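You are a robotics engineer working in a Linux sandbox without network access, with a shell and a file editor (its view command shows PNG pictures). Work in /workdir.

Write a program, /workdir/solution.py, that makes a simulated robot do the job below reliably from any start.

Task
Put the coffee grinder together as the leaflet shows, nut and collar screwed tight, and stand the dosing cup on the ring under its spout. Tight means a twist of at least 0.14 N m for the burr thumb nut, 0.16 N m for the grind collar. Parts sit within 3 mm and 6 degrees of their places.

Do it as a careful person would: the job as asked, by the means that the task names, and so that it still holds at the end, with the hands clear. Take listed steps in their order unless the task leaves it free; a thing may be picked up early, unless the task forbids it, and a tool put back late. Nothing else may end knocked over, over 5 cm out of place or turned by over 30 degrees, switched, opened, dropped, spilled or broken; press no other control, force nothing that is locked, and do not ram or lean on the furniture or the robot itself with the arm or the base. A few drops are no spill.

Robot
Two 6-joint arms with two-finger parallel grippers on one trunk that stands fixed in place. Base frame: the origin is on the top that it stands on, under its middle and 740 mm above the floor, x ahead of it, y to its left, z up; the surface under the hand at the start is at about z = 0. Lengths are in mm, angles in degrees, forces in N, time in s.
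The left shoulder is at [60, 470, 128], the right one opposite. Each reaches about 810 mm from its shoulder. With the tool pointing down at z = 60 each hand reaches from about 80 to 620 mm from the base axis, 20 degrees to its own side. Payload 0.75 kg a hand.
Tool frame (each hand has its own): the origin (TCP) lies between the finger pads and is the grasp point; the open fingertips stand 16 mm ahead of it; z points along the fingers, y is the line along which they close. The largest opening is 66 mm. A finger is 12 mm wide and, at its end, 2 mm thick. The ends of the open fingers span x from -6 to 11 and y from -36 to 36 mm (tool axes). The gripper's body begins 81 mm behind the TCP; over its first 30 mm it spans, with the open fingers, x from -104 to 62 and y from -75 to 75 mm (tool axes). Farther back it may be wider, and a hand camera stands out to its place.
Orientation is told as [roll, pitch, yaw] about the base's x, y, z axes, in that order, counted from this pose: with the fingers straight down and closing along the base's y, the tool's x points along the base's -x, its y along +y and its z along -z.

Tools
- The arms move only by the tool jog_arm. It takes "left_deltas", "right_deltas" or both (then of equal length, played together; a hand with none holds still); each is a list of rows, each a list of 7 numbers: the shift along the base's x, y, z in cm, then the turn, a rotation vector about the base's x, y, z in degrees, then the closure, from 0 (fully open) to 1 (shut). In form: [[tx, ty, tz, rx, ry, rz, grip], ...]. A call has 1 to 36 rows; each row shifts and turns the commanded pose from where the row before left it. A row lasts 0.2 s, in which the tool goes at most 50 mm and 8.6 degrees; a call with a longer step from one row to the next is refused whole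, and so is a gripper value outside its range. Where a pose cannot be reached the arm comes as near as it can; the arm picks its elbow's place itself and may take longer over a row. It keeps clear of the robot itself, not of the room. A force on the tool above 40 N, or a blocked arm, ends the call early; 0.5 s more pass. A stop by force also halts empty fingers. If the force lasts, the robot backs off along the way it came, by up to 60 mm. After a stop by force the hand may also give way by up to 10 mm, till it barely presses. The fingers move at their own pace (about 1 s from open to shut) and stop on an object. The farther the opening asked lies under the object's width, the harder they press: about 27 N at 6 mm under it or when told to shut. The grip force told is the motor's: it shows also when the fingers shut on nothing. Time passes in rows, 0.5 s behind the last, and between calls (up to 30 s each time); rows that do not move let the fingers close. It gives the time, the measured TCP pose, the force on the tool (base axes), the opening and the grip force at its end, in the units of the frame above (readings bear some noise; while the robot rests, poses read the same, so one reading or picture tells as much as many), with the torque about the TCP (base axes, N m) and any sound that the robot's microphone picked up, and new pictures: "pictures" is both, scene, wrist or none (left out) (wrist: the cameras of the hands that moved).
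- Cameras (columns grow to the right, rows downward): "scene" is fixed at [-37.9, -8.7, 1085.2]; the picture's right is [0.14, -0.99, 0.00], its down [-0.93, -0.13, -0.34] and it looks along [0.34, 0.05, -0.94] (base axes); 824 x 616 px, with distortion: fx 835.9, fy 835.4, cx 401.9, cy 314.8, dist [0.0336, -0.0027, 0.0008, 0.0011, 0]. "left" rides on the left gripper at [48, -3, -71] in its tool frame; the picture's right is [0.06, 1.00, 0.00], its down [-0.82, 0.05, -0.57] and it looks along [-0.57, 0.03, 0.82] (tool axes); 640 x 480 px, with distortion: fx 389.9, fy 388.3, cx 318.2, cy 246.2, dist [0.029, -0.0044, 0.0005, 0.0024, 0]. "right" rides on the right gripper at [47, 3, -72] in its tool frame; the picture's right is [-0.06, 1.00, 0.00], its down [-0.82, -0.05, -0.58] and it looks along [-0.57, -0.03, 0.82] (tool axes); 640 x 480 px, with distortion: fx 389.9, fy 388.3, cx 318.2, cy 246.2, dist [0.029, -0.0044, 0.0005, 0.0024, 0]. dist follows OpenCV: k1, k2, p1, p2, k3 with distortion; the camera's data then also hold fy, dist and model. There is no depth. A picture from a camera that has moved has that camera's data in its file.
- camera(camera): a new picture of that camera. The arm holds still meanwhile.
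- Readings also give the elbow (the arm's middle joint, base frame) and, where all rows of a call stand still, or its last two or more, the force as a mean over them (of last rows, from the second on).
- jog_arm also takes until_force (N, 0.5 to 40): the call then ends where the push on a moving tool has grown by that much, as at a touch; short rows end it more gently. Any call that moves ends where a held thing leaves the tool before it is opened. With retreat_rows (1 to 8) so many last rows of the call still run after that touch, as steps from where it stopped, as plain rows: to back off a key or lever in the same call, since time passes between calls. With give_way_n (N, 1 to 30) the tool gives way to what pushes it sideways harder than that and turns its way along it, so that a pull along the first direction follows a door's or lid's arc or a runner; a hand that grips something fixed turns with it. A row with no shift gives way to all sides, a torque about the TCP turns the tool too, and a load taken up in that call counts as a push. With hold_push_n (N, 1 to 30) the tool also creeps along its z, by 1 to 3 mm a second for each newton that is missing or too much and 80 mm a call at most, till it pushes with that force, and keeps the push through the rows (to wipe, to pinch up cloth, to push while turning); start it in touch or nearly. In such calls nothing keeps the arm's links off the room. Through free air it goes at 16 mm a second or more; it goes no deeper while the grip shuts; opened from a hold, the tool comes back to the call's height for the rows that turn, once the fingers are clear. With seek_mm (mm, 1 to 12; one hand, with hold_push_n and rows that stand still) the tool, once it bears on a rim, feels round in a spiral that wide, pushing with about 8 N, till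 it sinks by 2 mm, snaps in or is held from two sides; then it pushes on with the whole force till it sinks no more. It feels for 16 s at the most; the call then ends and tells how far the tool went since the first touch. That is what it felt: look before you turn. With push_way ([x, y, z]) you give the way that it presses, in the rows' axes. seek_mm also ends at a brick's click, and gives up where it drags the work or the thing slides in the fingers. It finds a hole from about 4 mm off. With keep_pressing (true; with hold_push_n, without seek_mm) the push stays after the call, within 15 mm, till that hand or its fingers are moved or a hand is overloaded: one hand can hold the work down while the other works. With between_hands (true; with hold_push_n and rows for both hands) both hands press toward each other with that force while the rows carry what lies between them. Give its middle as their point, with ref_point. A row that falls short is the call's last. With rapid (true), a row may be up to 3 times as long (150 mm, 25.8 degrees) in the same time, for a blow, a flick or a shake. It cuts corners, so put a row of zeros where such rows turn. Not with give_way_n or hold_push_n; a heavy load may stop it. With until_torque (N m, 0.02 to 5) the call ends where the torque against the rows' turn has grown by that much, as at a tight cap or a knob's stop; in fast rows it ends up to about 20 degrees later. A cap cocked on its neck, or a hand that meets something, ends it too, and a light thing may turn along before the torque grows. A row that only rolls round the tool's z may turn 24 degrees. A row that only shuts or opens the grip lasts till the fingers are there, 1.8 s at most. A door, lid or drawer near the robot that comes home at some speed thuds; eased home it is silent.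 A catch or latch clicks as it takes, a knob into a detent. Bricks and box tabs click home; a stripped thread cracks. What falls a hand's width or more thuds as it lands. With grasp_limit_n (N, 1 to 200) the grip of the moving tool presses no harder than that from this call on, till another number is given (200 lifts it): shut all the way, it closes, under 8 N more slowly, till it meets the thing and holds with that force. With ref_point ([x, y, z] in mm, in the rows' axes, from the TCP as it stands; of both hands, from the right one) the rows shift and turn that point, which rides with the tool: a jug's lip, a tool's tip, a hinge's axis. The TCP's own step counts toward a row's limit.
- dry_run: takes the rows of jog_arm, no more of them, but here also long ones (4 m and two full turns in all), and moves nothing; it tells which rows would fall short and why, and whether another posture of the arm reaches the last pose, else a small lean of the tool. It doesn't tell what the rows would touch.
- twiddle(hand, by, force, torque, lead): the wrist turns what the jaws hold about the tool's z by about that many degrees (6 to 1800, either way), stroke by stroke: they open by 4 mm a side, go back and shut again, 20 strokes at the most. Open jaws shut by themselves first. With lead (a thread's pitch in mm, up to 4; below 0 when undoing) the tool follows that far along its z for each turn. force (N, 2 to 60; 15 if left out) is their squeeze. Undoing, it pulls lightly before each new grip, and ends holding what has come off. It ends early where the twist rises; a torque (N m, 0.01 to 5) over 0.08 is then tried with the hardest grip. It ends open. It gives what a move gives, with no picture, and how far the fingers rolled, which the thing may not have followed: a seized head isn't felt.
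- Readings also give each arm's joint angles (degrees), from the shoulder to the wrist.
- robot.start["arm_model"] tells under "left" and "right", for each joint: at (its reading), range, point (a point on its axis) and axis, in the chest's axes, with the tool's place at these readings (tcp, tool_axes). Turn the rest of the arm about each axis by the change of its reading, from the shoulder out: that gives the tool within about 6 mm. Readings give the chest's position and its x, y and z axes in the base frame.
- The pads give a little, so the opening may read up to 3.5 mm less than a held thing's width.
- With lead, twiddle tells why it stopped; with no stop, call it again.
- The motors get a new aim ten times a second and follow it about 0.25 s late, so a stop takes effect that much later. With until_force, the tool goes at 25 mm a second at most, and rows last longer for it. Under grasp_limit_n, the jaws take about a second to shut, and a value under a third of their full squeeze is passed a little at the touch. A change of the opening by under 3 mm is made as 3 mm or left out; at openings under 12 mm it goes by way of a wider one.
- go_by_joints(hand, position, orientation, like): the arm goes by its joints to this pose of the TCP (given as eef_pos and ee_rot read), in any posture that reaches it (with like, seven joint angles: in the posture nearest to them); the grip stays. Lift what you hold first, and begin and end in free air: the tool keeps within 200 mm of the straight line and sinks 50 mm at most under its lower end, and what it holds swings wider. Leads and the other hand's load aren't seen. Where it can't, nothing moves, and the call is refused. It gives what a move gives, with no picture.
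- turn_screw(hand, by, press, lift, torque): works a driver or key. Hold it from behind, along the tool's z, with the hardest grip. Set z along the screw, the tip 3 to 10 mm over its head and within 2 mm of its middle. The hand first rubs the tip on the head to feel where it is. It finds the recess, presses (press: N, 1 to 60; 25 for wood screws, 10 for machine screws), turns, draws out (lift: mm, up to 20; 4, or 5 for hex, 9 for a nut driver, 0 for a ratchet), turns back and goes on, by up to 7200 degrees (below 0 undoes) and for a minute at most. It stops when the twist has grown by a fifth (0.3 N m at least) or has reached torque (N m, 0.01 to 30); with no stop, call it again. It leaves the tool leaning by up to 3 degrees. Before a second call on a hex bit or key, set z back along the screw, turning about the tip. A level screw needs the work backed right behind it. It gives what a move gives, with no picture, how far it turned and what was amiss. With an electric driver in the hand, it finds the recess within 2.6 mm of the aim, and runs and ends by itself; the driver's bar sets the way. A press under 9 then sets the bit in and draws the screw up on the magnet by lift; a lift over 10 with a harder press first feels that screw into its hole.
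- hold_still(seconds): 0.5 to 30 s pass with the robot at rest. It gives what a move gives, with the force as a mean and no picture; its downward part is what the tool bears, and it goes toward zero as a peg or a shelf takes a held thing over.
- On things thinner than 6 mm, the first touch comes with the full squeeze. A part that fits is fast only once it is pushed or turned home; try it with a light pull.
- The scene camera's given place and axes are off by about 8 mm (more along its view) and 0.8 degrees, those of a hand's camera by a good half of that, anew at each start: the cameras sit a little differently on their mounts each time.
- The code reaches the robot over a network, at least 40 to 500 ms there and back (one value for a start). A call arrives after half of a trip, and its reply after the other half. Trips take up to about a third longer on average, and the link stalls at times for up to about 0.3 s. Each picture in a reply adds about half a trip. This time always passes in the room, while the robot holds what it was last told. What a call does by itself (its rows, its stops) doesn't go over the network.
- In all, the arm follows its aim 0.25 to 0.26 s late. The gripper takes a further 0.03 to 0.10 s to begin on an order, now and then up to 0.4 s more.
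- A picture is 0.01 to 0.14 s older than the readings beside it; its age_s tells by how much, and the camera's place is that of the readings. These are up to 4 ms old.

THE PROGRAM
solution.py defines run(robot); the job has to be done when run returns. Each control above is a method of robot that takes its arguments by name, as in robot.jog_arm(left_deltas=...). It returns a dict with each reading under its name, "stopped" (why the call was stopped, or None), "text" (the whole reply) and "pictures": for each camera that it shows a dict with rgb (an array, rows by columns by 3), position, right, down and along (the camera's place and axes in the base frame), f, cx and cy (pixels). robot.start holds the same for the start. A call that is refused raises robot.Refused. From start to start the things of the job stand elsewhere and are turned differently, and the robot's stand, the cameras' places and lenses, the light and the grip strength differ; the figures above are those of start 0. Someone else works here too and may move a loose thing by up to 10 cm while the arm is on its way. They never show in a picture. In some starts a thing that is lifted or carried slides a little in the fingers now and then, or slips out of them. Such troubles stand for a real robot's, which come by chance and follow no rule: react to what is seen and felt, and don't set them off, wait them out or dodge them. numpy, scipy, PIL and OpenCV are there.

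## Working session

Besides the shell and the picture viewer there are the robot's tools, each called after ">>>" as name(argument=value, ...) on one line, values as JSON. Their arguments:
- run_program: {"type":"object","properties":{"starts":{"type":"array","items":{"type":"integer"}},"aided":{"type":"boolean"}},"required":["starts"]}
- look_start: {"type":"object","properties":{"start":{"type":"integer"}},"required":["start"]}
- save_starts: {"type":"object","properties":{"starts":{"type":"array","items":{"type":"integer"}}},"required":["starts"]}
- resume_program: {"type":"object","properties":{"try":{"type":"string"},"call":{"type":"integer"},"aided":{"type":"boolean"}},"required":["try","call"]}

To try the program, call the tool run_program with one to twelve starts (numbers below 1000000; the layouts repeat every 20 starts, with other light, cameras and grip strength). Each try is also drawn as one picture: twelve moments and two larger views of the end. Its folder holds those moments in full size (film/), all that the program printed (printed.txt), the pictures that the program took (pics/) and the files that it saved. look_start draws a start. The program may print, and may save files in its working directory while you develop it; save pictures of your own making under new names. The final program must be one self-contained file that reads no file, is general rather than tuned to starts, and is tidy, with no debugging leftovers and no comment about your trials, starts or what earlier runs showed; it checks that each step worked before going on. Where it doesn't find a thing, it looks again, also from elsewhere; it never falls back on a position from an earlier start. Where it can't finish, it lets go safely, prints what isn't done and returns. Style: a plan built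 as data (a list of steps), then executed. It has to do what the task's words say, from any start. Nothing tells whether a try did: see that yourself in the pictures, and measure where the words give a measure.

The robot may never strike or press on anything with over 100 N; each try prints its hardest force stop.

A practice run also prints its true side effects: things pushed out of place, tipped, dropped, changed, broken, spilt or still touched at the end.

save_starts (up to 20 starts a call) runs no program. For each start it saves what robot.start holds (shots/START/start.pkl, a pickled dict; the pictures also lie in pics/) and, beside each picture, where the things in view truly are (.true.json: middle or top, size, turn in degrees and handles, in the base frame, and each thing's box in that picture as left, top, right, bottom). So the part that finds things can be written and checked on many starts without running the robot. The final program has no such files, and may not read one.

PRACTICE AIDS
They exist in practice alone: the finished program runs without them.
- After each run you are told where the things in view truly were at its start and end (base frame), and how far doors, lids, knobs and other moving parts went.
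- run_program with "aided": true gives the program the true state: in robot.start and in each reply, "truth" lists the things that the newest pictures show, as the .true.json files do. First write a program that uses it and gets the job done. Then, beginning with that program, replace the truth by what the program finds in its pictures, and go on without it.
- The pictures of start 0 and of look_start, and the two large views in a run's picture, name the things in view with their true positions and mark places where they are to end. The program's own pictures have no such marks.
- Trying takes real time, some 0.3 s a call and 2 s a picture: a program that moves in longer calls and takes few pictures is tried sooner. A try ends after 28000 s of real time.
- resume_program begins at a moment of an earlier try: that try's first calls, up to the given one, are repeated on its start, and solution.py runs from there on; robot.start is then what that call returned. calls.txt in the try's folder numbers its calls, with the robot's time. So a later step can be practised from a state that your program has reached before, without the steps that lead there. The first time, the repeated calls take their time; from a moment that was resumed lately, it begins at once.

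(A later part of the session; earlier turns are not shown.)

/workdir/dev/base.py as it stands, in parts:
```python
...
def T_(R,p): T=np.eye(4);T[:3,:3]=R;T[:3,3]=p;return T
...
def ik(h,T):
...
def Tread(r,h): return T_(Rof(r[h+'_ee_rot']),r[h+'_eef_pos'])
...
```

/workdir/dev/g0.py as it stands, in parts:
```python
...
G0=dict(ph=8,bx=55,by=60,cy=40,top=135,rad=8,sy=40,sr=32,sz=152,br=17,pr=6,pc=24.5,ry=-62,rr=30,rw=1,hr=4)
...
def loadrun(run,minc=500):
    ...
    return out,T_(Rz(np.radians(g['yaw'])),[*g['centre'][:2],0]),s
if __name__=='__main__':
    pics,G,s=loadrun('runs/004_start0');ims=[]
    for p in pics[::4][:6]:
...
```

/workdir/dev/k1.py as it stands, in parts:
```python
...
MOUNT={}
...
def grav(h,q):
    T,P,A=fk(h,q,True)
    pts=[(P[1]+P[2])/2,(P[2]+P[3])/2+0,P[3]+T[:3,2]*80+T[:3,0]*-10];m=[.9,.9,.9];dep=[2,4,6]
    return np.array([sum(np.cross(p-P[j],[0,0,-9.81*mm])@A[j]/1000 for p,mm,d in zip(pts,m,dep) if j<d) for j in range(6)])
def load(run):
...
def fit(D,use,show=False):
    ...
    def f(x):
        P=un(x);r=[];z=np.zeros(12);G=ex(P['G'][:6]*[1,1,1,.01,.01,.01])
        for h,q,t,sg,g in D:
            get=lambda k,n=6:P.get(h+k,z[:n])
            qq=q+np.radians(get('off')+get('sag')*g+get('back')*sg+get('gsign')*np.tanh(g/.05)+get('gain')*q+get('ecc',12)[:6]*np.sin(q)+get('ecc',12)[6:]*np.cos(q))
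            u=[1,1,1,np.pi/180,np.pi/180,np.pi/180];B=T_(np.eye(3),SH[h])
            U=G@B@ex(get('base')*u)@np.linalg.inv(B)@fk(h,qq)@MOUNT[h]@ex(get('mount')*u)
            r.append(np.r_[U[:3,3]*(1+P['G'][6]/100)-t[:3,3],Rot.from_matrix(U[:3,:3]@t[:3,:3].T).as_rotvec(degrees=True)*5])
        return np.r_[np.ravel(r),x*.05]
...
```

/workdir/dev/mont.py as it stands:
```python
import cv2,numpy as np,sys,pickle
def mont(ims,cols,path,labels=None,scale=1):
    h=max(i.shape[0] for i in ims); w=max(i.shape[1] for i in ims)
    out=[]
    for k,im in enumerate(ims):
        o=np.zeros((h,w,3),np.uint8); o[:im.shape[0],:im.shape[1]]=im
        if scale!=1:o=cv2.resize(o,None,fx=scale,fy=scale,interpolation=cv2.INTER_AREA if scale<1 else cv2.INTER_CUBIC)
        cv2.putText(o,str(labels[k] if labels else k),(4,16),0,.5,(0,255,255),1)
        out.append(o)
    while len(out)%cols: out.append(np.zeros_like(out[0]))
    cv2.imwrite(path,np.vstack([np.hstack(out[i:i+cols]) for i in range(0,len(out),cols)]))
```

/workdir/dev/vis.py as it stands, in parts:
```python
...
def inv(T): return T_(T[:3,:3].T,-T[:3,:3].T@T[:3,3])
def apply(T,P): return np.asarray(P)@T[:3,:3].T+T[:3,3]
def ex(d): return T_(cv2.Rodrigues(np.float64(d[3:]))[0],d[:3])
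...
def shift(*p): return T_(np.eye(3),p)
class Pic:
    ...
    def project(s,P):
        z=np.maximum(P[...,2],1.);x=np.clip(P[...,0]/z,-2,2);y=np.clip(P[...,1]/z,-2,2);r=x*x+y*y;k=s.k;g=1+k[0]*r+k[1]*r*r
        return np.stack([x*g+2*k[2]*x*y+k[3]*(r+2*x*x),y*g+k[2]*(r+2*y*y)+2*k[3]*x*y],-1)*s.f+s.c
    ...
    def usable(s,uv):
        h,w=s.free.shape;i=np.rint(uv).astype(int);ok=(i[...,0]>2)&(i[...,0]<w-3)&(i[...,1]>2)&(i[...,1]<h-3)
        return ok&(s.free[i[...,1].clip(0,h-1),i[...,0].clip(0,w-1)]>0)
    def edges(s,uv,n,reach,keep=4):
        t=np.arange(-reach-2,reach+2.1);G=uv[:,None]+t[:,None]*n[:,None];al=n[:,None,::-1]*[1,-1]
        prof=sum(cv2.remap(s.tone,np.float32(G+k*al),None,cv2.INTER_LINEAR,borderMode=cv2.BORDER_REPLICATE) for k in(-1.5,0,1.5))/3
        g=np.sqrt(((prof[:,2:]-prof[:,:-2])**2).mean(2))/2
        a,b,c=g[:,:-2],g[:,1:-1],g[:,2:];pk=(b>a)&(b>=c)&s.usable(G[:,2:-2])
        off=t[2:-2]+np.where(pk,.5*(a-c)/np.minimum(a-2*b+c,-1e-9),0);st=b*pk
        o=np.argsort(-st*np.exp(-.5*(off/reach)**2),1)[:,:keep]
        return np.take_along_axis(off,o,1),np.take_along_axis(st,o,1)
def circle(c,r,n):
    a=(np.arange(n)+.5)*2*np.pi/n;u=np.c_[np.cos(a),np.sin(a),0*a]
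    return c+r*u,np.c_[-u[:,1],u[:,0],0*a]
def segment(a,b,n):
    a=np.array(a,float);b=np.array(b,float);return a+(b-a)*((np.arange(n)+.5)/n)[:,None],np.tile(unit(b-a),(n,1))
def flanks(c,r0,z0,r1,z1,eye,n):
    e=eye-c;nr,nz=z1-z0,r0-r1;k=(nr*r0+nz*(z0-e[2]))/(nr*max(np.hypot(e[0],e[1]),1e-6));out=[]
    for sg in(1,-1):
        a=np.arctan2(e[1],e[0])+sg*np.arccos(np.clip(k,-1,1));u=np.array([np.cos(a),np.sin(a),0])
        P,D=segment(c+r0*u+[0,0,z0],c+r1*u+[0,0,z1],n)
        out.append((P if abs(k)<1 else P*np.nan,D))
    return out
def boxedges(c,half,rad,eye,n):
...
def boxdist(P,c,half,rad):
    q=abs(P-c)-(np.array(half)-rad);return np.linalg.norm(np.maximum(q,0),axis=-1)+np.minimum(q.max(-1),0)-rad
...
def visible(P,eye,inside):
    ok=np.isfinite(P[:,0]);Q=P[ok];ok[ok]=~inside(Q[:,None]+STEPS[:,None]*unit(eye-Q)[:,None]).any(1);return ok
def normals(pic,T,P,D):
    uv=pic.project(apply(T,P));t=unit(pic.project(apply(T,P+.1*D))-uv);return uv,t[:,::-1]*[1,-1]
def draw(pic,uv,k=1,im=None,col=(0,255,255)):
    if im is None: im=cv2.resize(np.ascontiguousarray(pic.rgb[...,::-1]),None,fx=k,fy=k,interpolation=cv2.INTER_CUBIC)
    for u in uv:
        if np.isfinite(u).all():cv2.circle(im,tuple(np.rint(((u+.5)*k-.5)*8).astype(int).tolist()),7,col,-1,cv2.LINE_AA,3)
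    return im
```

View /workdir/pics/a.png

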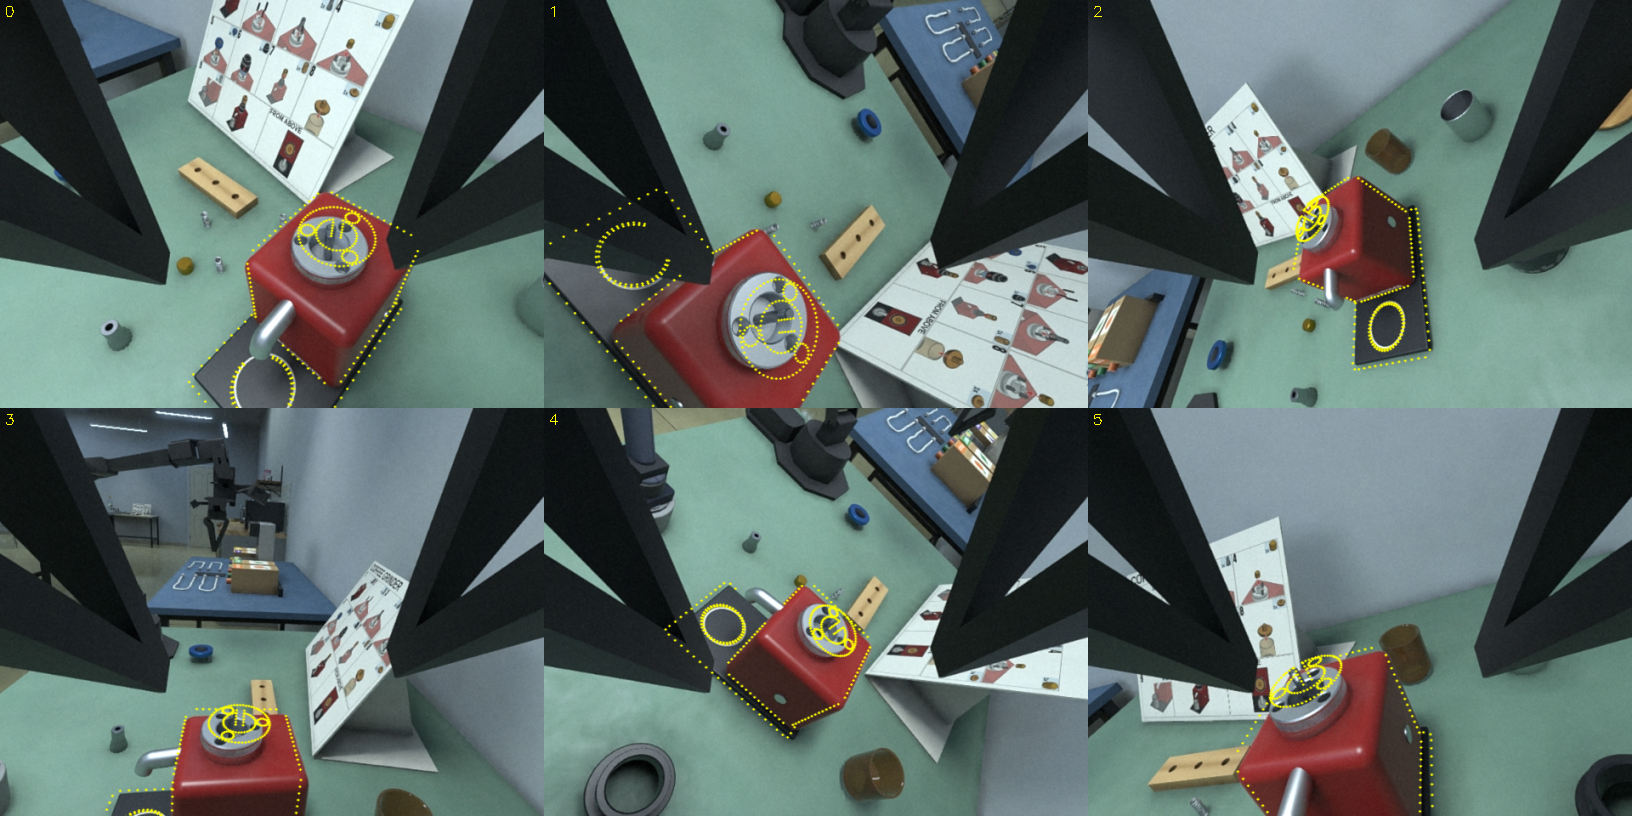

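```bash
cd /workdir; cat >> dev/vis.py <<'E'
def match(off,st,pred,sigma):
    w=st**2/(st**2+.03**2)*np.sqrt(st/.1).clip(0,1.5)*np.exp(-.5*((off-pred[:,None])/sigma)**2);tot=w.sum(1)
    return (w*off).sum(1)/(tot+1e-12),tot/(tot+.15)
def posejac(pic,T,P,n):
    "d(normal offset)/d(object twist in the object's frame)"
    C=apply(T,P);z=C[:,2:];a=n*pic.f/z;g=np.c_[a,-(a*C[:,:2]).sum(1)/z[:,0]]@T[:3,:3]
    return np.c_[g,np.cross(P,g)]
E
cat > dev/g1.py <<'E'
from g0 import *
def geofit(model,g,keys,items,sched,posew,verbose=True):
    "items: list of [pic,T(cam<-obj),group]; group pose shared + per view pose with prior posew"
    g=dict(g);ng=max(i[2] for i in items)+1;nk=len(keys);dev=[np.zeros(6) for _ in items]
    for reach,sigma,pw in sched:
        N=nk+6*ng+6*len(items);H=np.zeros((N,N));b=np.zeros(N);st_={}
        for i,(pic,T,gr) in enumerate(items):
            eye=inv(T)[:3,3];P,D,K,ins=model(g,eye);ok=visible(P,eye,ins)
            uv,n=normals(pic,T,np.nan_to_num(P),D);ok&=pic.usable(uv)&(apply(T,np.nan_to_num(P))[:,2]>20)
            if ok.sum()<5:continue
            uv,n=uv[ok],n[ok];off,st=pic.edges(uv,n,reach);r,w=match(off,st,np.zeros(len(uv)),sigma)
            Jg=[]
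            for k in keys:
                P2=model({**g,k:g[k]+.02},eye)[0][ok];Jg.append(np.nan_to_num(((pic.project(apply(T,P2))-uv)*n).sum(1)/.02))
            Jp=posejac(pic,T,P[ok],n);J=np.c_[np.array(Jg).reshape(nk,len(uv)).T,Jp,Jp];idx=np.r_[:nk,nk+6*gr+np.arange(6),nk+6*ng+6*i+np.arange(6)]
            H[np.ix_(idx,idx)]+=J.T@(J*w[:,None]);b[idx]+=J.T@(w*r)
            for k in set(K[ok]):m=K[ok]==k;st_.setdefault(k,[]).append(np.c_[r[m],w[m]])
        pr=np.r_[np.full(nk,.3),np.tile(posew,ng),np.tile(np.array([1,1,1,2e5,2e5,2e5])*pw,len(items))]
        b[nk+6*ng:]-=pr[nk+6*ng:]*np.concatenate(dev)
        x=np.linalg.solve(H+np.diag(pr),b)*(1.5 if sigma>1.5 else 1)
        for k,d in zip(keys,x):g[k]+=d
        for i,it in enumerate(items):
            d=x[nk+6*ng+6*i:][:6];dev[i]+=d;it[1]=it[1]@ex(x[nk+6*it[2]:][:6]+d)
    if verbose:
        print({k:round(float(g[k]),2) for k in keys})
        print({str(k):(lambda a:(round(float(np.sqrt(np.average(a[:,0]**2,weights=a[:,1]+1e-9))),2),round(float(a[:,1].mean()),2)))(np.vstack(v)) for k,v in st_.items()})
    return g
def overlay(model,g,items,cols,size=400,path='pics/a.png',focus=None):
    ims=[]
    for pic,T,_ in items:
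        eye=inv(T)[:3,3];P,D,K,ins=model(g,eye);ok=visible(P,eye,ins);uv=pic.project(apply(T,P[ok]))
        f=uv if focus is None else uv[np.isin(K[ok],focus)]
        c=(f.max(0)+f.min(0))/2;w=(f.max(0)-f.min(0)).max()*1.2;k=size/w
        M=np.array([[-k,0,size/2+k*c[0]],[0,-k,size/2+k*c[1]]]);im=cv2.warpAffine((255*(pic.rgb[...,::-1]/255.)**.7).astype(np.uint8),M,(size,size),flags=cv2.INTER_CUBIC)
        ims.append(draw(pic,uv@M[:,:2].T+M[:,2],1,im,(255,0,255)))
    mont(ims,cols,path)
if __name__=='__main__':
    items=[]
    for gr,run in enumerate(['runs/004_start0','runs/004_start8']):
        pics,G,s=loadrun(run);items+=[[p,inv(p.T)@G,gr] for p in pics[::2]]
    g=dict(G0,sz=146,top=130,prad=2)
    pw=[1e-3]*6
    g=geofit(gmodel,g,['sz','top'],items,[(20,8,1e3)]*6+[(10,4,1e3)]*5,pw)
    g=geofit(gmodel,g,list(g),items,[(8,3,10)]*5+[(5,1.5,1)]*5+[(3,.8,1)]*5,pw)
    pickle.dump((g,items),open('dev/g1.pkl','wb'))
    items.sort(key=lambda i:np.linalg.norm(inv(i[1])[:3,3]-[0,40,150]))
    overlay(gmodel,g,items[:6],3,520,focus=['seat','shaft'])
E
cd dev; ln -sfn ../runs runs; ln -sfn ../pics pics; cd ..; time python3 dev/g1.py
```

```text
{'sz': 137.94, 'top': 122.13}
{'seat': (1.94, 0.9), 'ring': (1.42, 0.94), 'shaft': (1.9, 0.85), 'plate': (1.96, 0.91), 'bore': (1.7, 0.9), 'body': (2.85, 0.84), 'pock': (1.61, 0.92)}
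{'ph': 23.16, 'bx': 57.38, 'by': 64.26, 'cy': 38.8, 'top': 141.68, 'rad': 12.86, 'sy': 29.19, 'sr': 31.8, 'sz': 160.38, 'br': 16.25, 'pr': 4.98, 'pc': 23.86, 'ry': -63.35, 'rr': 29.55, 'rw': 0.0, 'hr': 3.84, 'prad': 29.25}
{'seat': (0.44, 0.82), 'ring': (0.46, 0.87), 'shaft': (0.49, 0.71), 'plate': (0.4, 0.88), 'bore': (0.54, 0.81), 'body': (0.49, 0.83), 'pock': (0.52, 0.84)}
real	0m29.702s
user	0m28.227s
sys	0m0.622s
```

View /workdir/pics/a.png

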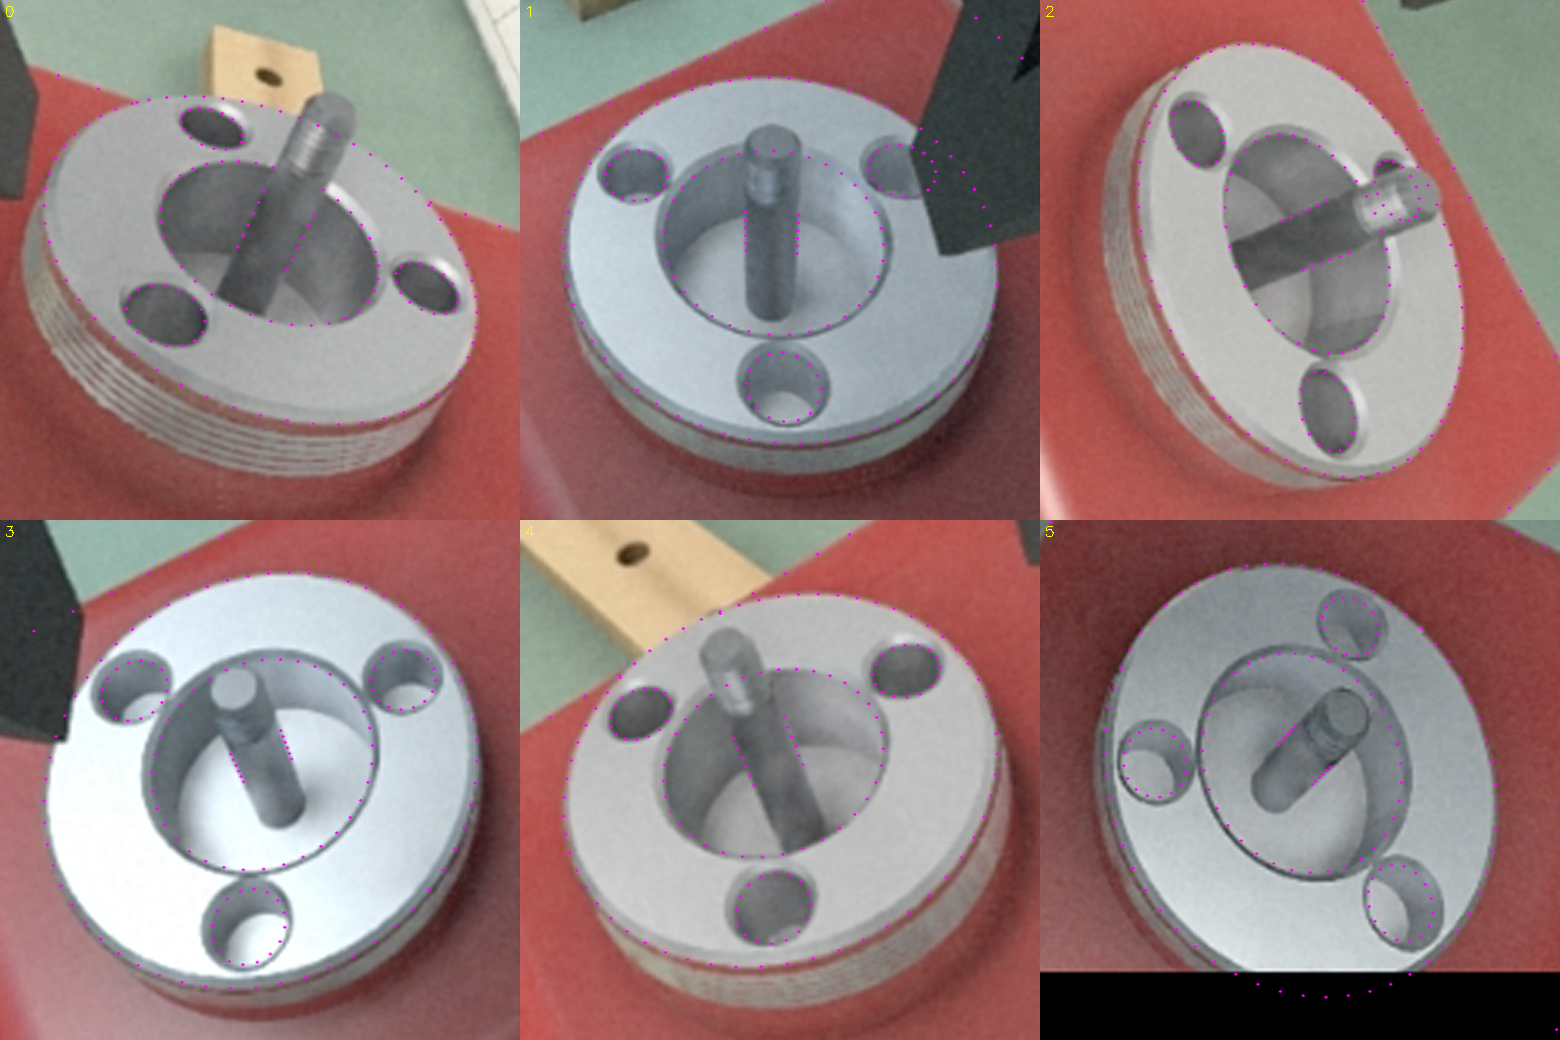

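```bash
cd /workdir; cat > dev/g2.py <<'E'
from g1 import *
def gmodel(g,eye):
    c=np.array([0,g['sy'],0.]);F={};Z=lambda z:c+[0,0,z];sz=g['sz']
    F['plate']=boxedges([0,0,g['ph']/2],[62,107,g['ph']/2],2,eye,(12,20,1))
    bc,bh=[0,g['cy'],(g['top']+g['bot'])/2],[g['bx'],g['by'],(g['top']-g['bot'])/2]
    F['body']=boxedges(bc,bh,g['rad'],eye,(14,14,14))
    F['seat']=[circle(Z(sz-g['c1']),g['sr'],60)];F['seat2']=[circle(Z(sz),g['sr']-g['c1'],60)]
    F['bore']=[circle(Z(sz-g['c2']),g['br'],36)];F['bore2']=[circle(Z(sz),g['br']+g['c2'],36)]
    F['floor']=[circle(Z(g['fz']),g['br'],36)]
    pk=[np.array([g['pc']*np.cos(a),g['pc']*np.sin(a),0]) for a in np.radians([90,210,330])]
    F['pock']=[circle(Z(sz-g['c3'])+p,g['pr'],16) for p in pk];F['pock2']=[circle(Z(sz)+p,g['pr']+g['c3'],16) for p in pk]
    F['pfloor']=[circle(Z(g['pz'])+p,g['pr'],16) for p in pk]
    F['ring']=[circle([0,g['ry'],g['ph']],g['rr']+s*g['rw'],40) for s in(1,-1)]
    F['shaft']=flanks(c,g['hr'],sz-10,g['hr'],160,eye,6);F['thread']=flanks(c,g['tr'],162,g['tr'],168,eye,4)
    F['tip']=[circle(Z(170),g['tt'],12)]
    P=np.vstack([p for v in F.values() for p,d in v]);D=np.vstack([d for v in F.values() for p,d in v]);K=np.concatenate([[k]*len(p) for k,v in F.items() for p,d in v])
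    def inside(Q):
        r=np.hypot(Q[...,0],Q[...,1]-g['sy']);z=Q[...,2];rp=np.min([np.hypot(Q[...,0]-p[0],Q[...,1]-g['sy']-p[1]) for p in pk],0)
        hole=((r<g['br']+.2+np.maximum(z-sz+g['c2'],0))&(z>g['fz']-.2))|((rp<g['pr']+.2+np.maximum(z-sz+g['c3'],0))&(z>g['pz']-.2))
        return (boxdist(Q,[0,0,g['ph']/2],[62,107,g['ph']/2],2)<-.3)|(((boxdist(Q,bc,bh,g['rad'])<-.3)|((r<g['sr']-.2-np.maximum(z-sz+g['c1'],0))&(z<sz-.2)&(z>0)))&~hole)|((r<g['hr']-.5)&(z<169.5)&(z>0))|(boxdist(Q,[0,-45,102],[12,30,14],10)<0)
    return P,D,K,inside
if __name__=='__main__':
    g,items=pickle.load(open('dev/g1.pkl','rb'))
    for it in items: it[1]=it[1]@shift(0,0,15)
    g=dict(ph=8,bx=56,by=63,cy=38,top=126.5,bot=8,rad=11,sy=29.2,sr=32,sz=145.8,br=16,pr=5.2,pc=24,ry=-63.3,rr=29.5,rw=1,hr=4,c1=1,c2=1,c3=.8,fz=128,pz=136,tr=4,tt=3.2)
    pw=[1e-3]*6
    g=geofit(gmodel,g,['ph','bx','by','cy','top','sy','sz','ry','fz','pz','rad'],items,[(8,3,1)]*5+[(5,1.5,1)]*6,pw)
    g=geofit(gmodel,g,list(g),items,[(4,1,1)]*6+[(3,.6,1)]*10,pw)
    pickle.dump((g,items),open('dev/g2.pkl','wb'))
    items.sort(key=lambda i:np.linalg.norm(inv(i[1])[:3,3]-[0,40,150]))
    overlay(gmodel,g,items[:3],3,520,focus=['seat','tip'])
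    overlay(gmodel,g,items[12::5][:3],3,520,path='pics/b.png')
    cv2.imwrite('pics/a.png',np.vstack([cv2.imread('pics/a.png'),cv2.imread('pics/b.png')]))
E
time python3 dev/g2.py
```

```text
{'ph': 9.24, 'bx': 57.61, 'by': 64.47, 'cy': 38.25, 'top': 126.25, 'sy': 28.64, 'sz': 146.51, 'ry': -65.05, 'fz': 127.27, 'pz': 132.83, 'rad': 11.84}
{'pock2': (0.87, 0.88), 'pock': (0.59, 0.89), 'ring': (0.2, 0.92), 'seat2': (0.91, 0.85), 'bore2': (0.69, 0.88), 'tip': (0.69, 0.79), 'seat': (0.51, 0.88), 'pfloor': (0.51, 0.86), 'body': (0.47, 0.88), 'bore': (0.73, 0.86), 'shaft': (0.62, 0.8), 'plate': (0.7, 0.88), 'floor': (0.48, 0.82), 'thread': (0.57, 0.86)}
{'ph': 9.34, 'bx': 58.3, 'by': 65.17, 'cy': 38.74, 'top': 127.38, 'bot': 7.27, 'rad': 13.2, 'sy': 28.98, 'sr': 32.15, 'sz': 146.6, 'br': 16.32, 'pr': 5.0, 'pc': 24.12, 'ry': -65.16, 'rr': 29.68, 'rw': 1.65, 'hr': 3.88, 'c1': -0.0, 'c2': 0.05, 'c3': -0.03, 'fz': 127.76, 'pz': 134.47, 'tr': 3.96, 'tt': 3.83}
{'pock2': (0.46, 0.81), 'pock': (0.47, 0.82), 'ring': (0.38, 0.88), 'seat2': (0.38, 0.8), 'bore2': (0.48, 0.78), 'tip': (0.51, 0.68), 'seat': (0.38, 0.8), 'pfloor': (0.41, 0.79), 'body': (0.41, 0.82), 'bore': (0.47, 0.78), 'shaft': (0.43, 0.7), 'plate': (0.49, 0.83), 'floor': (0.38, 0.74), 'thread': (0.38, 0.78)}
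real	0m57.625s
user	0m54.166s
sys	0m3.427s
```

View /workdir/pics/a.png

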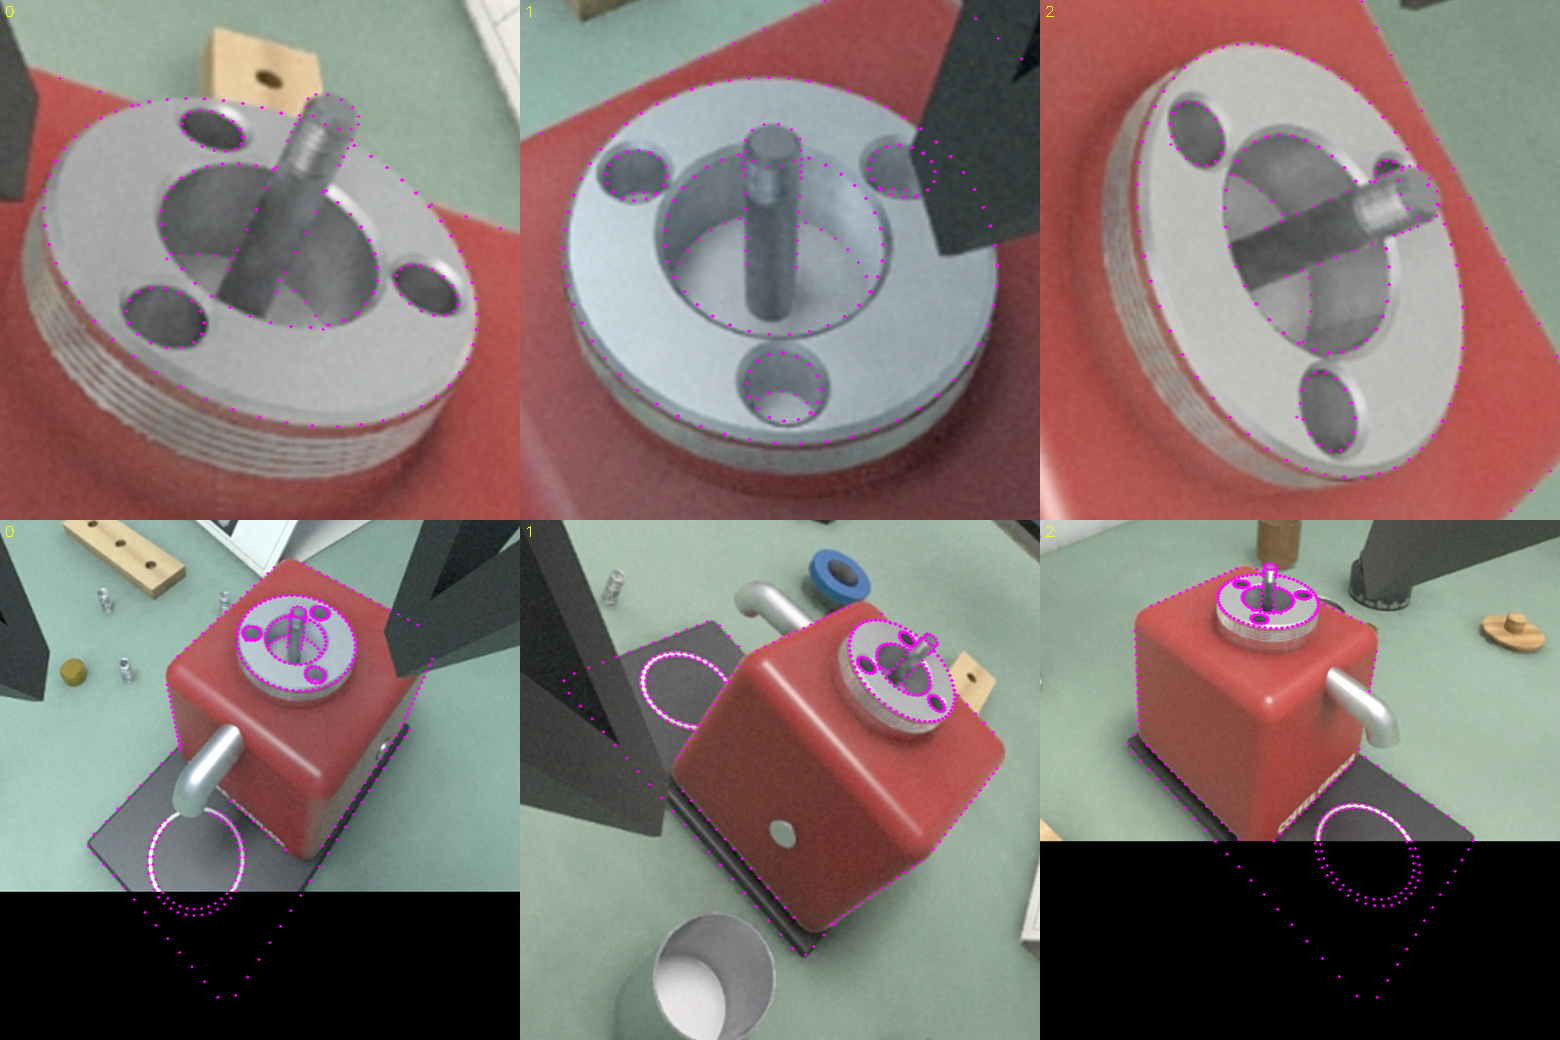

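```bash
cd /workdir; cat > dev/g3.py <<'E'
from g2 import *
g,items=pickle.load(open('dev/g2.pkl','rb'))
items.sort(key=lambda i:np.linalg.norm(inv(i[1])[:3,3]-[0,40,150]))
s,L=pickle.load(open('runs/004_start0/log.pkl','rb'))
near=items[:10]
g.update(c1=1,c2=1,c3=1,sz=147.5,sr=32,br=16.3,pr=5.2,pc=24,tt=3.2,rw=1)
pw=[1e3]*3+[1e8]*3
g=geofit(gmodel,g,['sz','sr','br','pr','pc','c1','c2','c3','tt','fz','pz','rw','hr','tr'],near,[(3,.45,1)]*14,pw)
overlay(gmodel,g,near[:1]+near[3:4],2,780,focus=['seat','tip'])
pickle.dump((g,items),open('dev/g3.pkl','wb'))
E
time python3 dev/g3.py
```

```text
{'sz': 147.88, 'sr': 32.13, 'br': 16.42, 'pr': 5.18, 'pc': 24.06, 'c1': 1.0, 'c2': 1.25, 'c3': 0.98, 'tt': 3.91, 'fz': 127.78, 'pz': 134.12, 'rw': 1.3, 'hr': 3.87, 'tr': 3.92}
{'pock': (0.39, 0.65), 'seat2': (0.41, 0.57), 'ring': (0.19, 0.89), 'shaft': (0.35, 0.68), 'tip': (0.45, 0.6), 'pock2': (0.41, 0.55), 'seat': (0.32, 0.78), 'floor': (0.22, 0.74), 'bore2': (0.35, 0.65), 'thread': (0.29, 0.73), 'body': (0.38, 0.76), 'bore': (0.36, 0.64), 'pfloor': (0.22, 0.81), 'plate': (0.32, 0.84)}
real	0m7.228s
user	0m6.268s
sys	0m0.967s
```

View /workdir/pics/a.png

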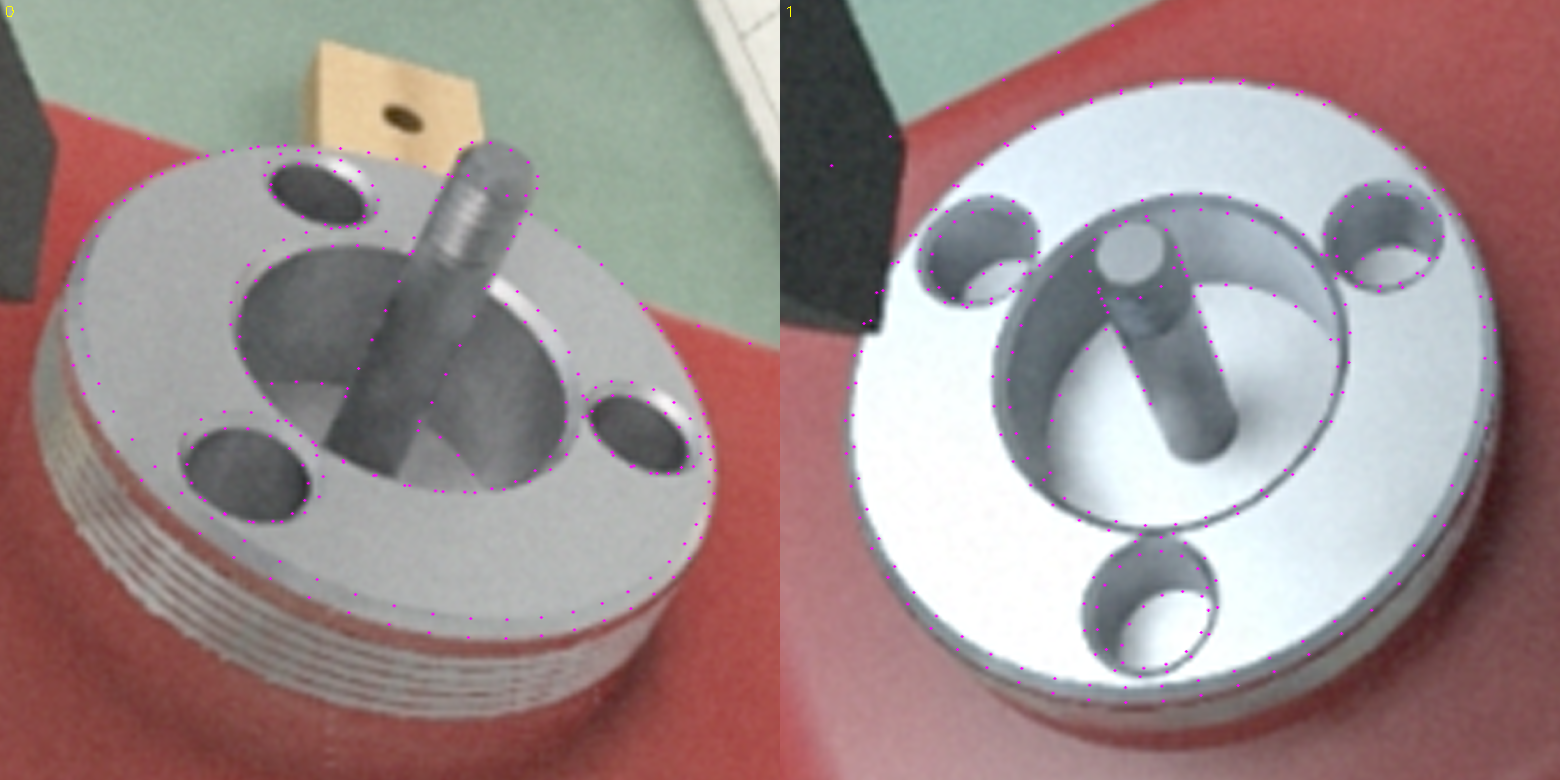

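```bash
cd /workdir; cat > dev/k2.py <<'E'
from g2 import *
import k1
GG=dict(ph=9.6,bx=58,by=65,cy=38.8,top=127.6,bot=8,rad=12.5,sy=29,sr=32,sz=148,br=16.4,pr=5.25,pc=24,ry=-65,rr=29.6,rw=1.3,hr=3.9,c1=1.1,c2=1.2,c3=1.1,fz=128,pz=134,tr=3.9,tt=3.2)
if __name__=='__main__':
  for run in ['runs/004_start0','runs/004_start8','runs/004_start4']:
    pics,G,s=loadrun(run,300);items=[[p,inv(p.T)@G,0 if p.h=='left' else 1] for p in pics]
    geofit(gmodel,GG,[],items,[(24,10,1e3)]*8+[(12,5,10)]*6+[(8,3,.1)]*5+[(5,1.5,.01)]*4+[(3,.7,.01)]*6,[1e-3]*6)
    k1.load(run)
    D=[]
    for p,T,_ in items:
        q=ik(p.h,Tread(p.r,p.h));D.append((p.h,q,G@inv(T),0*q,k1.grav(p.h,q)))
    pickle.dump((D,[p.r for p in pics],k1.MOUNT),open(run+'/abs.pkl','wb'))
E
time python3 dev/k2.py | cut -c1-250
cat > dev/k3.py <<'E'
import k1
from vis import *
src=open('dev/k1.py').read().replace("G=ex(P['G'][:6]*[1,1,1,.01,.01,.01])","G=ex(P['G'][:6]*[.1,.1,0,0,0,.002])").replace("P['G'][6]/100","0").split("if __name__")[0]
exec(src)
for run in ['runs/004_start0','runs/004_start8','runs/004_start4']:
    D,rs,M=pickle.load(open(run+'/abs.pkl','rb'));MOUNT.update(M)
    fit(D,['off','mount']);fit(D,['off','mount','sag'],1);fit(D,['off','mount','base'],1);fit(D,['off','mount','base','sag'])
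E
python3 dev/k3.py
```

```text
{}
{'floor': (0.31, 0.8), 'body': (0.43, 0.84), 'pock': (0.53, 0.83), 'pock2': (0.75, 0.63), 'thread': (0.4, 0.81), 'bore2': (0.61, 0.69), 'bore': (0.51, 0.78), 'seat2': (0.72, 0.63), 'seat': (0.44, 0.83), 'shaft': (0.41, 0.75), 'tip': (0.7, 0.66), 'rin
{}
{'body': (0.45, 0.83), 'pock': (0.53, 0.86), 'pock2': (0.81, 0.58), 'thread': (0.45, 0.78), 'bore2': (0.65, 0.64), 'bore': (0.5, 0.81), 'seat2': (0.76, 0.58), 'seat': (0.44, 0.84), 'shaft': (0.47, 0.71), 'tip': (0.69, 0.62), 'ring': (0.45, 0.88), 'pl
{}
{'floor': (0.33, 0.82), 'body': (0.46, 0.83), 'pock': (0.53, 0.84), 'pock2': (0.85, 0.6), 'thread': (0.43, 0.73), 'pfloor': (0.4, 0.84), 'bore2': (0.65, 0.68), 'bore': (0.63, 0.73), 'seat2': (0.71, 0.66), 'seat': (0.52, 0.82), 'shaft': (0.43, 0.72), 
['off', 'mount'] rms mm [1.48 1.23 0.87] deg [0.15 0.13 0.2 ]
['off', 'mount', 'sag'] rms mm [1.34 1.26 0.74] deg [0.14 0.12 0.2 ]
     G [ 2.29 -1.43  0.    0.    0.   -4.6   0.  ]
     leftoff [ 0.62 -0.27 -1.03 -0.58  1.    0.2 ]
     leftmount [ 1.86  6.17  4.64  0.34  0.53 -1.24]
     leftsag [ 0.    0.07  0.18  0.22 -0.02  0.78]
     rightoff [-0.55  0.28 -1.37  1.81  0.16  0.6 ]
     rightmount [ 1.69  6.33 -2.72  0.51  0.61 -0.52]
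     rightsag [0.   0.01 0.18 0.13 0.11 0.96]
['off', 'mount', 'base'] rms mm [1.54 1.18 0.78] deg [0.13 0.12 0.17]
     G [-0.35  0.12  0.    0.    0.   -2.73  0.  ]
     leftoff [ 0.22  0.26 -0.58 -0.57  0.78  0.01]
     leftmount [ 1.29  5.16  6.18  0.26  0.47 -0.96]
     leftbase [-0.23  2.77  2.91  0.28  0.25  0.22]
     rightoff [-0.39  0.25 -0.55  1.72 -0.05  0.52]
     rightmount [ 1.61  5.7  -1.56  0.46  0.57 -0.57]
     rightbase [-3.29 -1.56  2.49 -0.15  0.31 -0.39]
['off', 'mount', 'base', 'sag'] rms mm [1.42 1.05 0.75] deg [0.12 0.12 0.17]
['off', 'mount'] rms mm [1.61 1.47 0.84] deg [0.19 0.19 0.2 ]
['off', 'mount', 'sag'] rms mm [1.52 1.33 0.8 ] deg [0.18 0.15 0.2 ]
     G [ 29.04  28.77   0.     0.     0.   -12.47   0.  ]
     leftoff [-0.7   0.48 -2.93  4.03  3.57 -0.45]
     leftmount [-3.33 -5.75 -2.25  0.07 -1.44  1.77]
     leftsag [0.   0.01 0.49 0.66 0.49 3.03]
     rightoff [ 1.6   0.23 -1.21 -2.01 -0.97 -2.6 ]
     rightmount [ -1.87   2.56 -10.34   0.1    0.61  -0.79]
     rightsag [0.   0.07 0.13 0.03 0.19 0.69]
['off', 'mount', 'base'] rms mm [1.16 1.33 0.72] deg [0.13 0.13 0.16]
     G [ 0.38  0.24  0.    0.    0.   -7.82  0.  ]
     leftoff [-0.4  -0.58 -0.4   3.94  3.24 -0.02]
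     leftmount [-2.72 -5.46 -4.6  -0.06 -1.48  1.67]
     leftbase [ 6.21  0.48  0.77  0.89  0.68 -0.4 ]
     rightoff [ 0.44  0.15 -0.11 -1.77 -1.41 -2.71]
     rightmount [-1.98  1.1  -9.63 -0.02  0.66 -0.79]
     rightbase [-2.15  2.02  4.68 -0.61  0.05  0.44]
['off', 'mount', 'base', 'sag'] rms mm [1.01 1.08 0.69] deg [0.13 0.12 0.17]
['off', 'mount'] rms mm [1.38 0.71 1.29] deg [0.15 0.12 0.14]
['off', 'mount', 'sag'] rms mm [1.38 0.7  1.11] deg [0.13 0.13 0.14]
     G [-52.36 -89.16   0.     0.     0.     2.54   0.  ]
     leftoff [-0.94 -0.36 -0.09  2.91 -1.56  1.83]
     leftmount [ 2.16 -1.27 12.25  0.45  0.24  0.26]
     leftsag [ 0.    0.05 -0.07  0.66  0.46  0.54]
     rightoff [-2.29  0.56 -2.63  6.15  0.49  0.1 ]
     rightmount [-0.33  2.33 -1.67  0.42 -0.59  0.04]
     rightsag [ 0.    0.01  0.42 -0.73 -0.35  0.02]
['off', 'mount', 'base'] rms mm [0.95 0.5  0.83] deg [0.13 0.12 0.14]
     G [-0.94 -1.22  0.    0.    0.    2.95  0.  ]
     leftoff [-0.66  0.27 -1.02  3.16 -1.89  1.85]
     leftmount [ 2.49 -0.93 12.95  0.53  0.4   0.09]
     leftbase [-7.68 -2.33  2.56  0.46  0.52 -0.66]
     rightoff [-1.09  0.99 -0.72  6.55  0.23  0.3 ]
     rightmount [-0.08  1.73  0.22  0.47 -0.51  0.09]
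     rightbase [ -2.3  -11.32   1.65   0.23  -0.61  -1.09]
['off', 'mount', 'base', 'sag'] rms mm [0.93 0.49 0.74] deg [0.11 0.13 0.14]
real	1m15.994s
user	1m14.890s
sys	0m0.706s
```

```bash
cd /workdir
cat > dev/f0.py <<'E'
from g1 import *
MOUNT={'left':T_(np.array([[.06,.998,0],[-.817,.049,-.575],[-.574,.035,.818]]).T,[47.5,-3,-72.2]),'right':T_(np.array([[-.06,.998,0],[-.817,-.049,-.575],[-.574,-.035,.818]]).T,[47.6,2.8,-71.8])}
for M in MOUNT.values(): U,_,V=np.linalg.svd(M[:3,:3]);M[:3,:3]=U@V
F0=dict(xa=-6,xb=6,z=16,k1=0.,k0=0.,k2=.3,k3=.4,th=1.5,dw=0)
def fmodel(g,w):
    F={'in':[],'tip':[],'out':[]}
    for s in(1,-1):
        y=w/2+g['dw'];A=np.array([g['xa'],s*y,g['z']]);B=np.array([g['xb'],s*y,g['z']]);C=B+[0,s*g['th'],0]
        d=np.array([-g['k1'],s*g['k0'],-1]);F['in'].append(segment(A+d*2,A+d*55,24))
        F['tip'].append(segment(A+[1,0,0],B-[1,0,0],8))
        d=np.array([g['k2'],s*g['k3'],-1]);F['out'].append(segment(C+d*1,C+d*26,16))
    P=np.vstack([p for v in F.values() for p,d in v]);D=np.vstack([d for v in F.values() for p,d in v]);K=np.concatenate([[k]*len(p) for k,v in F.items() for p,d in v])
    return P,D,K
if __name__=='__main__':
    s,L=pickle.load(open('runs/004_start0/log.pkl','rb'));h='right'
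    V=[l['r'] for l in L if l['h']==h and l['r'].get('pictures')][:6];ims=[]
    T=inv(MOUNT[h]@ex(np.r_[1.6,5.2,-1.4,np.radians([.4,.5,-.45])]))
    for r in V:
        p=Pic(r['pictures'][h]);P,D,K=fmodel(F0,r[h+'_width']);print(r[h+'_width']);ims.append(draw(p,p.project(apply(T,P)))[::-1,::-1])
    mont(ims,3,'pics/a.png',scale=.8)
E
python3 dev/f0.py
```

```text
66.0
50.1
33.0
20.1
9.9
0.0
```

View /workdir/pics/a.png

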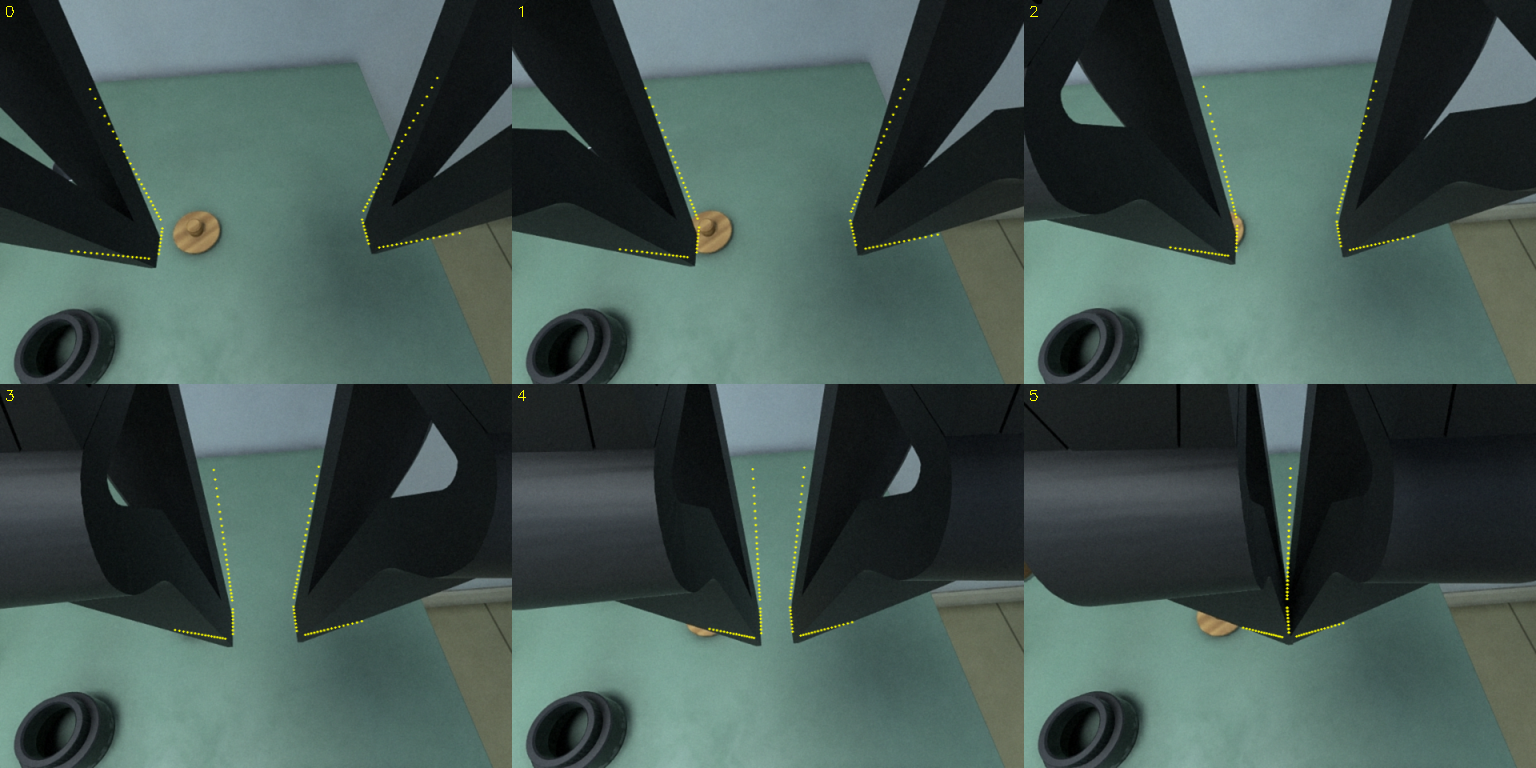

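```bash
cd /workdir; cat > dev/f1.py <<'E'
from f0 import *
km={('0','left'):[1.96,4.6,6.3,.15,.5,-1.3],('0','right'):[1.63,5.2,-1.3,.42,.5,-.47],('8','left'):[-2.9,-6,-2.5,-.05,-1.5,1.7],('8','right'):[-2,.9,-9.2,0,.6,-.76],('4','left'):[2.3,-1.5,13,.53,.3,.1],('4','right'):[-.3,1.7,.6,.45,-.55,.12]}
items=[]
class M(dict):pass
for gr,((n,h),m) in enumerate(km.items()):
    s,L=pickle.load(open(f'runs/004_start{n}/log.pkl','rb'))
    for r in [l['r'] for l in L if l['h']==h and l['r'].get('pictures')][:5]:
        p=Pic(r['pictures'][h]);p.w=r[h+'_width'];p.h=h;items.append([p,inv(MOUNT[h]@ex(np.r_[m[:3],np.radians(m[3:])])),gr])
g=dict(F0,k0=.07,k1=.15,xa=-5,xb=7,k3=.5);keys=list(g)
T0=[it[1].copy() for it in items]
for reach,sigma in [(24,10)]*5+[(10,4)]*5+[(5,1.5)]*5+[(3,.7)]*6:
    nk=len(keys);N=nk+36;H=np.zeros((N,N));b=np.zeros(N);R=[]
    for (pic,T,gr),Tp in zip(items,T0):
        P,D,K=fmodel(g,pic.w);uv,n=normals(pic,T,P,D);off,st=pic.edges(uv,n,reach);r,w=match(off,st,0*uv[:,0],sigma);R.append(r[w>.5])
        J=np.c_[np.array([((pic.project(apply(T,fmodel({**g,k:g[k]+1e-3},pic.w)[0]))-uv)*n).sum(1)/1e-3 for k in keys]).T,posejac(pic,T,P,n)];idx=np.r_[:nk,nk+6*gr+np.arange(6)]
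        H[np.ix_(idx,idx)]+=J.T@(J*w[:,None]);b[idx]+=J.T@(w*r)
        pw=np.r_[1,1,1,1e5,1e5,1e5]*.3;H[idx[nk:],idx[nk:]]+=pw;b[idx[nk:]]-=pw*lg(inv(Tp)@T)
    x=np.linalg.solve(H+1e-2*np.eye(N),b)
    for k,d in zip(keys,x):g[k]+=d
    for it in items:it[1]=it[1]@ex(x[nk+6*it[2]:][:6])
print({k:round(float(v),3) for k,v in g.items()},np.concatenate(R).std())
for it,Tp in list(zip(items,T0))[::5]:d=lg(inv(Tp)@it[1]);print(d[:3],np.degrees(d[3:]))
ims=[]
for pic,T,_ in [items[i] for i in (0,2,4,20,22,24)]:
    P,D,K=fmodel(g,pic.w);ims.append(draw(pic,pic.project(apply(T,P)))[::-1,::-1])
mont(ims,3,'pics/a.png',scale=.8)
E
python3 dev/f1.py
```

```text
{'xa': -1.093, 'xb': 8.766, 'z': 15.625, 'k1': 0.363, 'k0': 0.102, 'k2': 0.201, 'k3': 0.438, 'th': 1.864, 'dw': -0.023} 0.24470754530838398
[ 0.29  0.31 -0.98] [ 0.34 -0.   -0.97]
[-0.44  0.23  0.05] [-0.02  0.05 -0.85]
[-0.48 -0.39  0.67] [-0.11 -0.05  1.88]
[-0.04  0.03 -0.43] [ 0.02 -0.   -0.96]
[ 0.27 -0.44  0.16] [0.15 0.   0.01]
[-0.03 -0.28  0.47] [-0.2   0.01  0.51]
```

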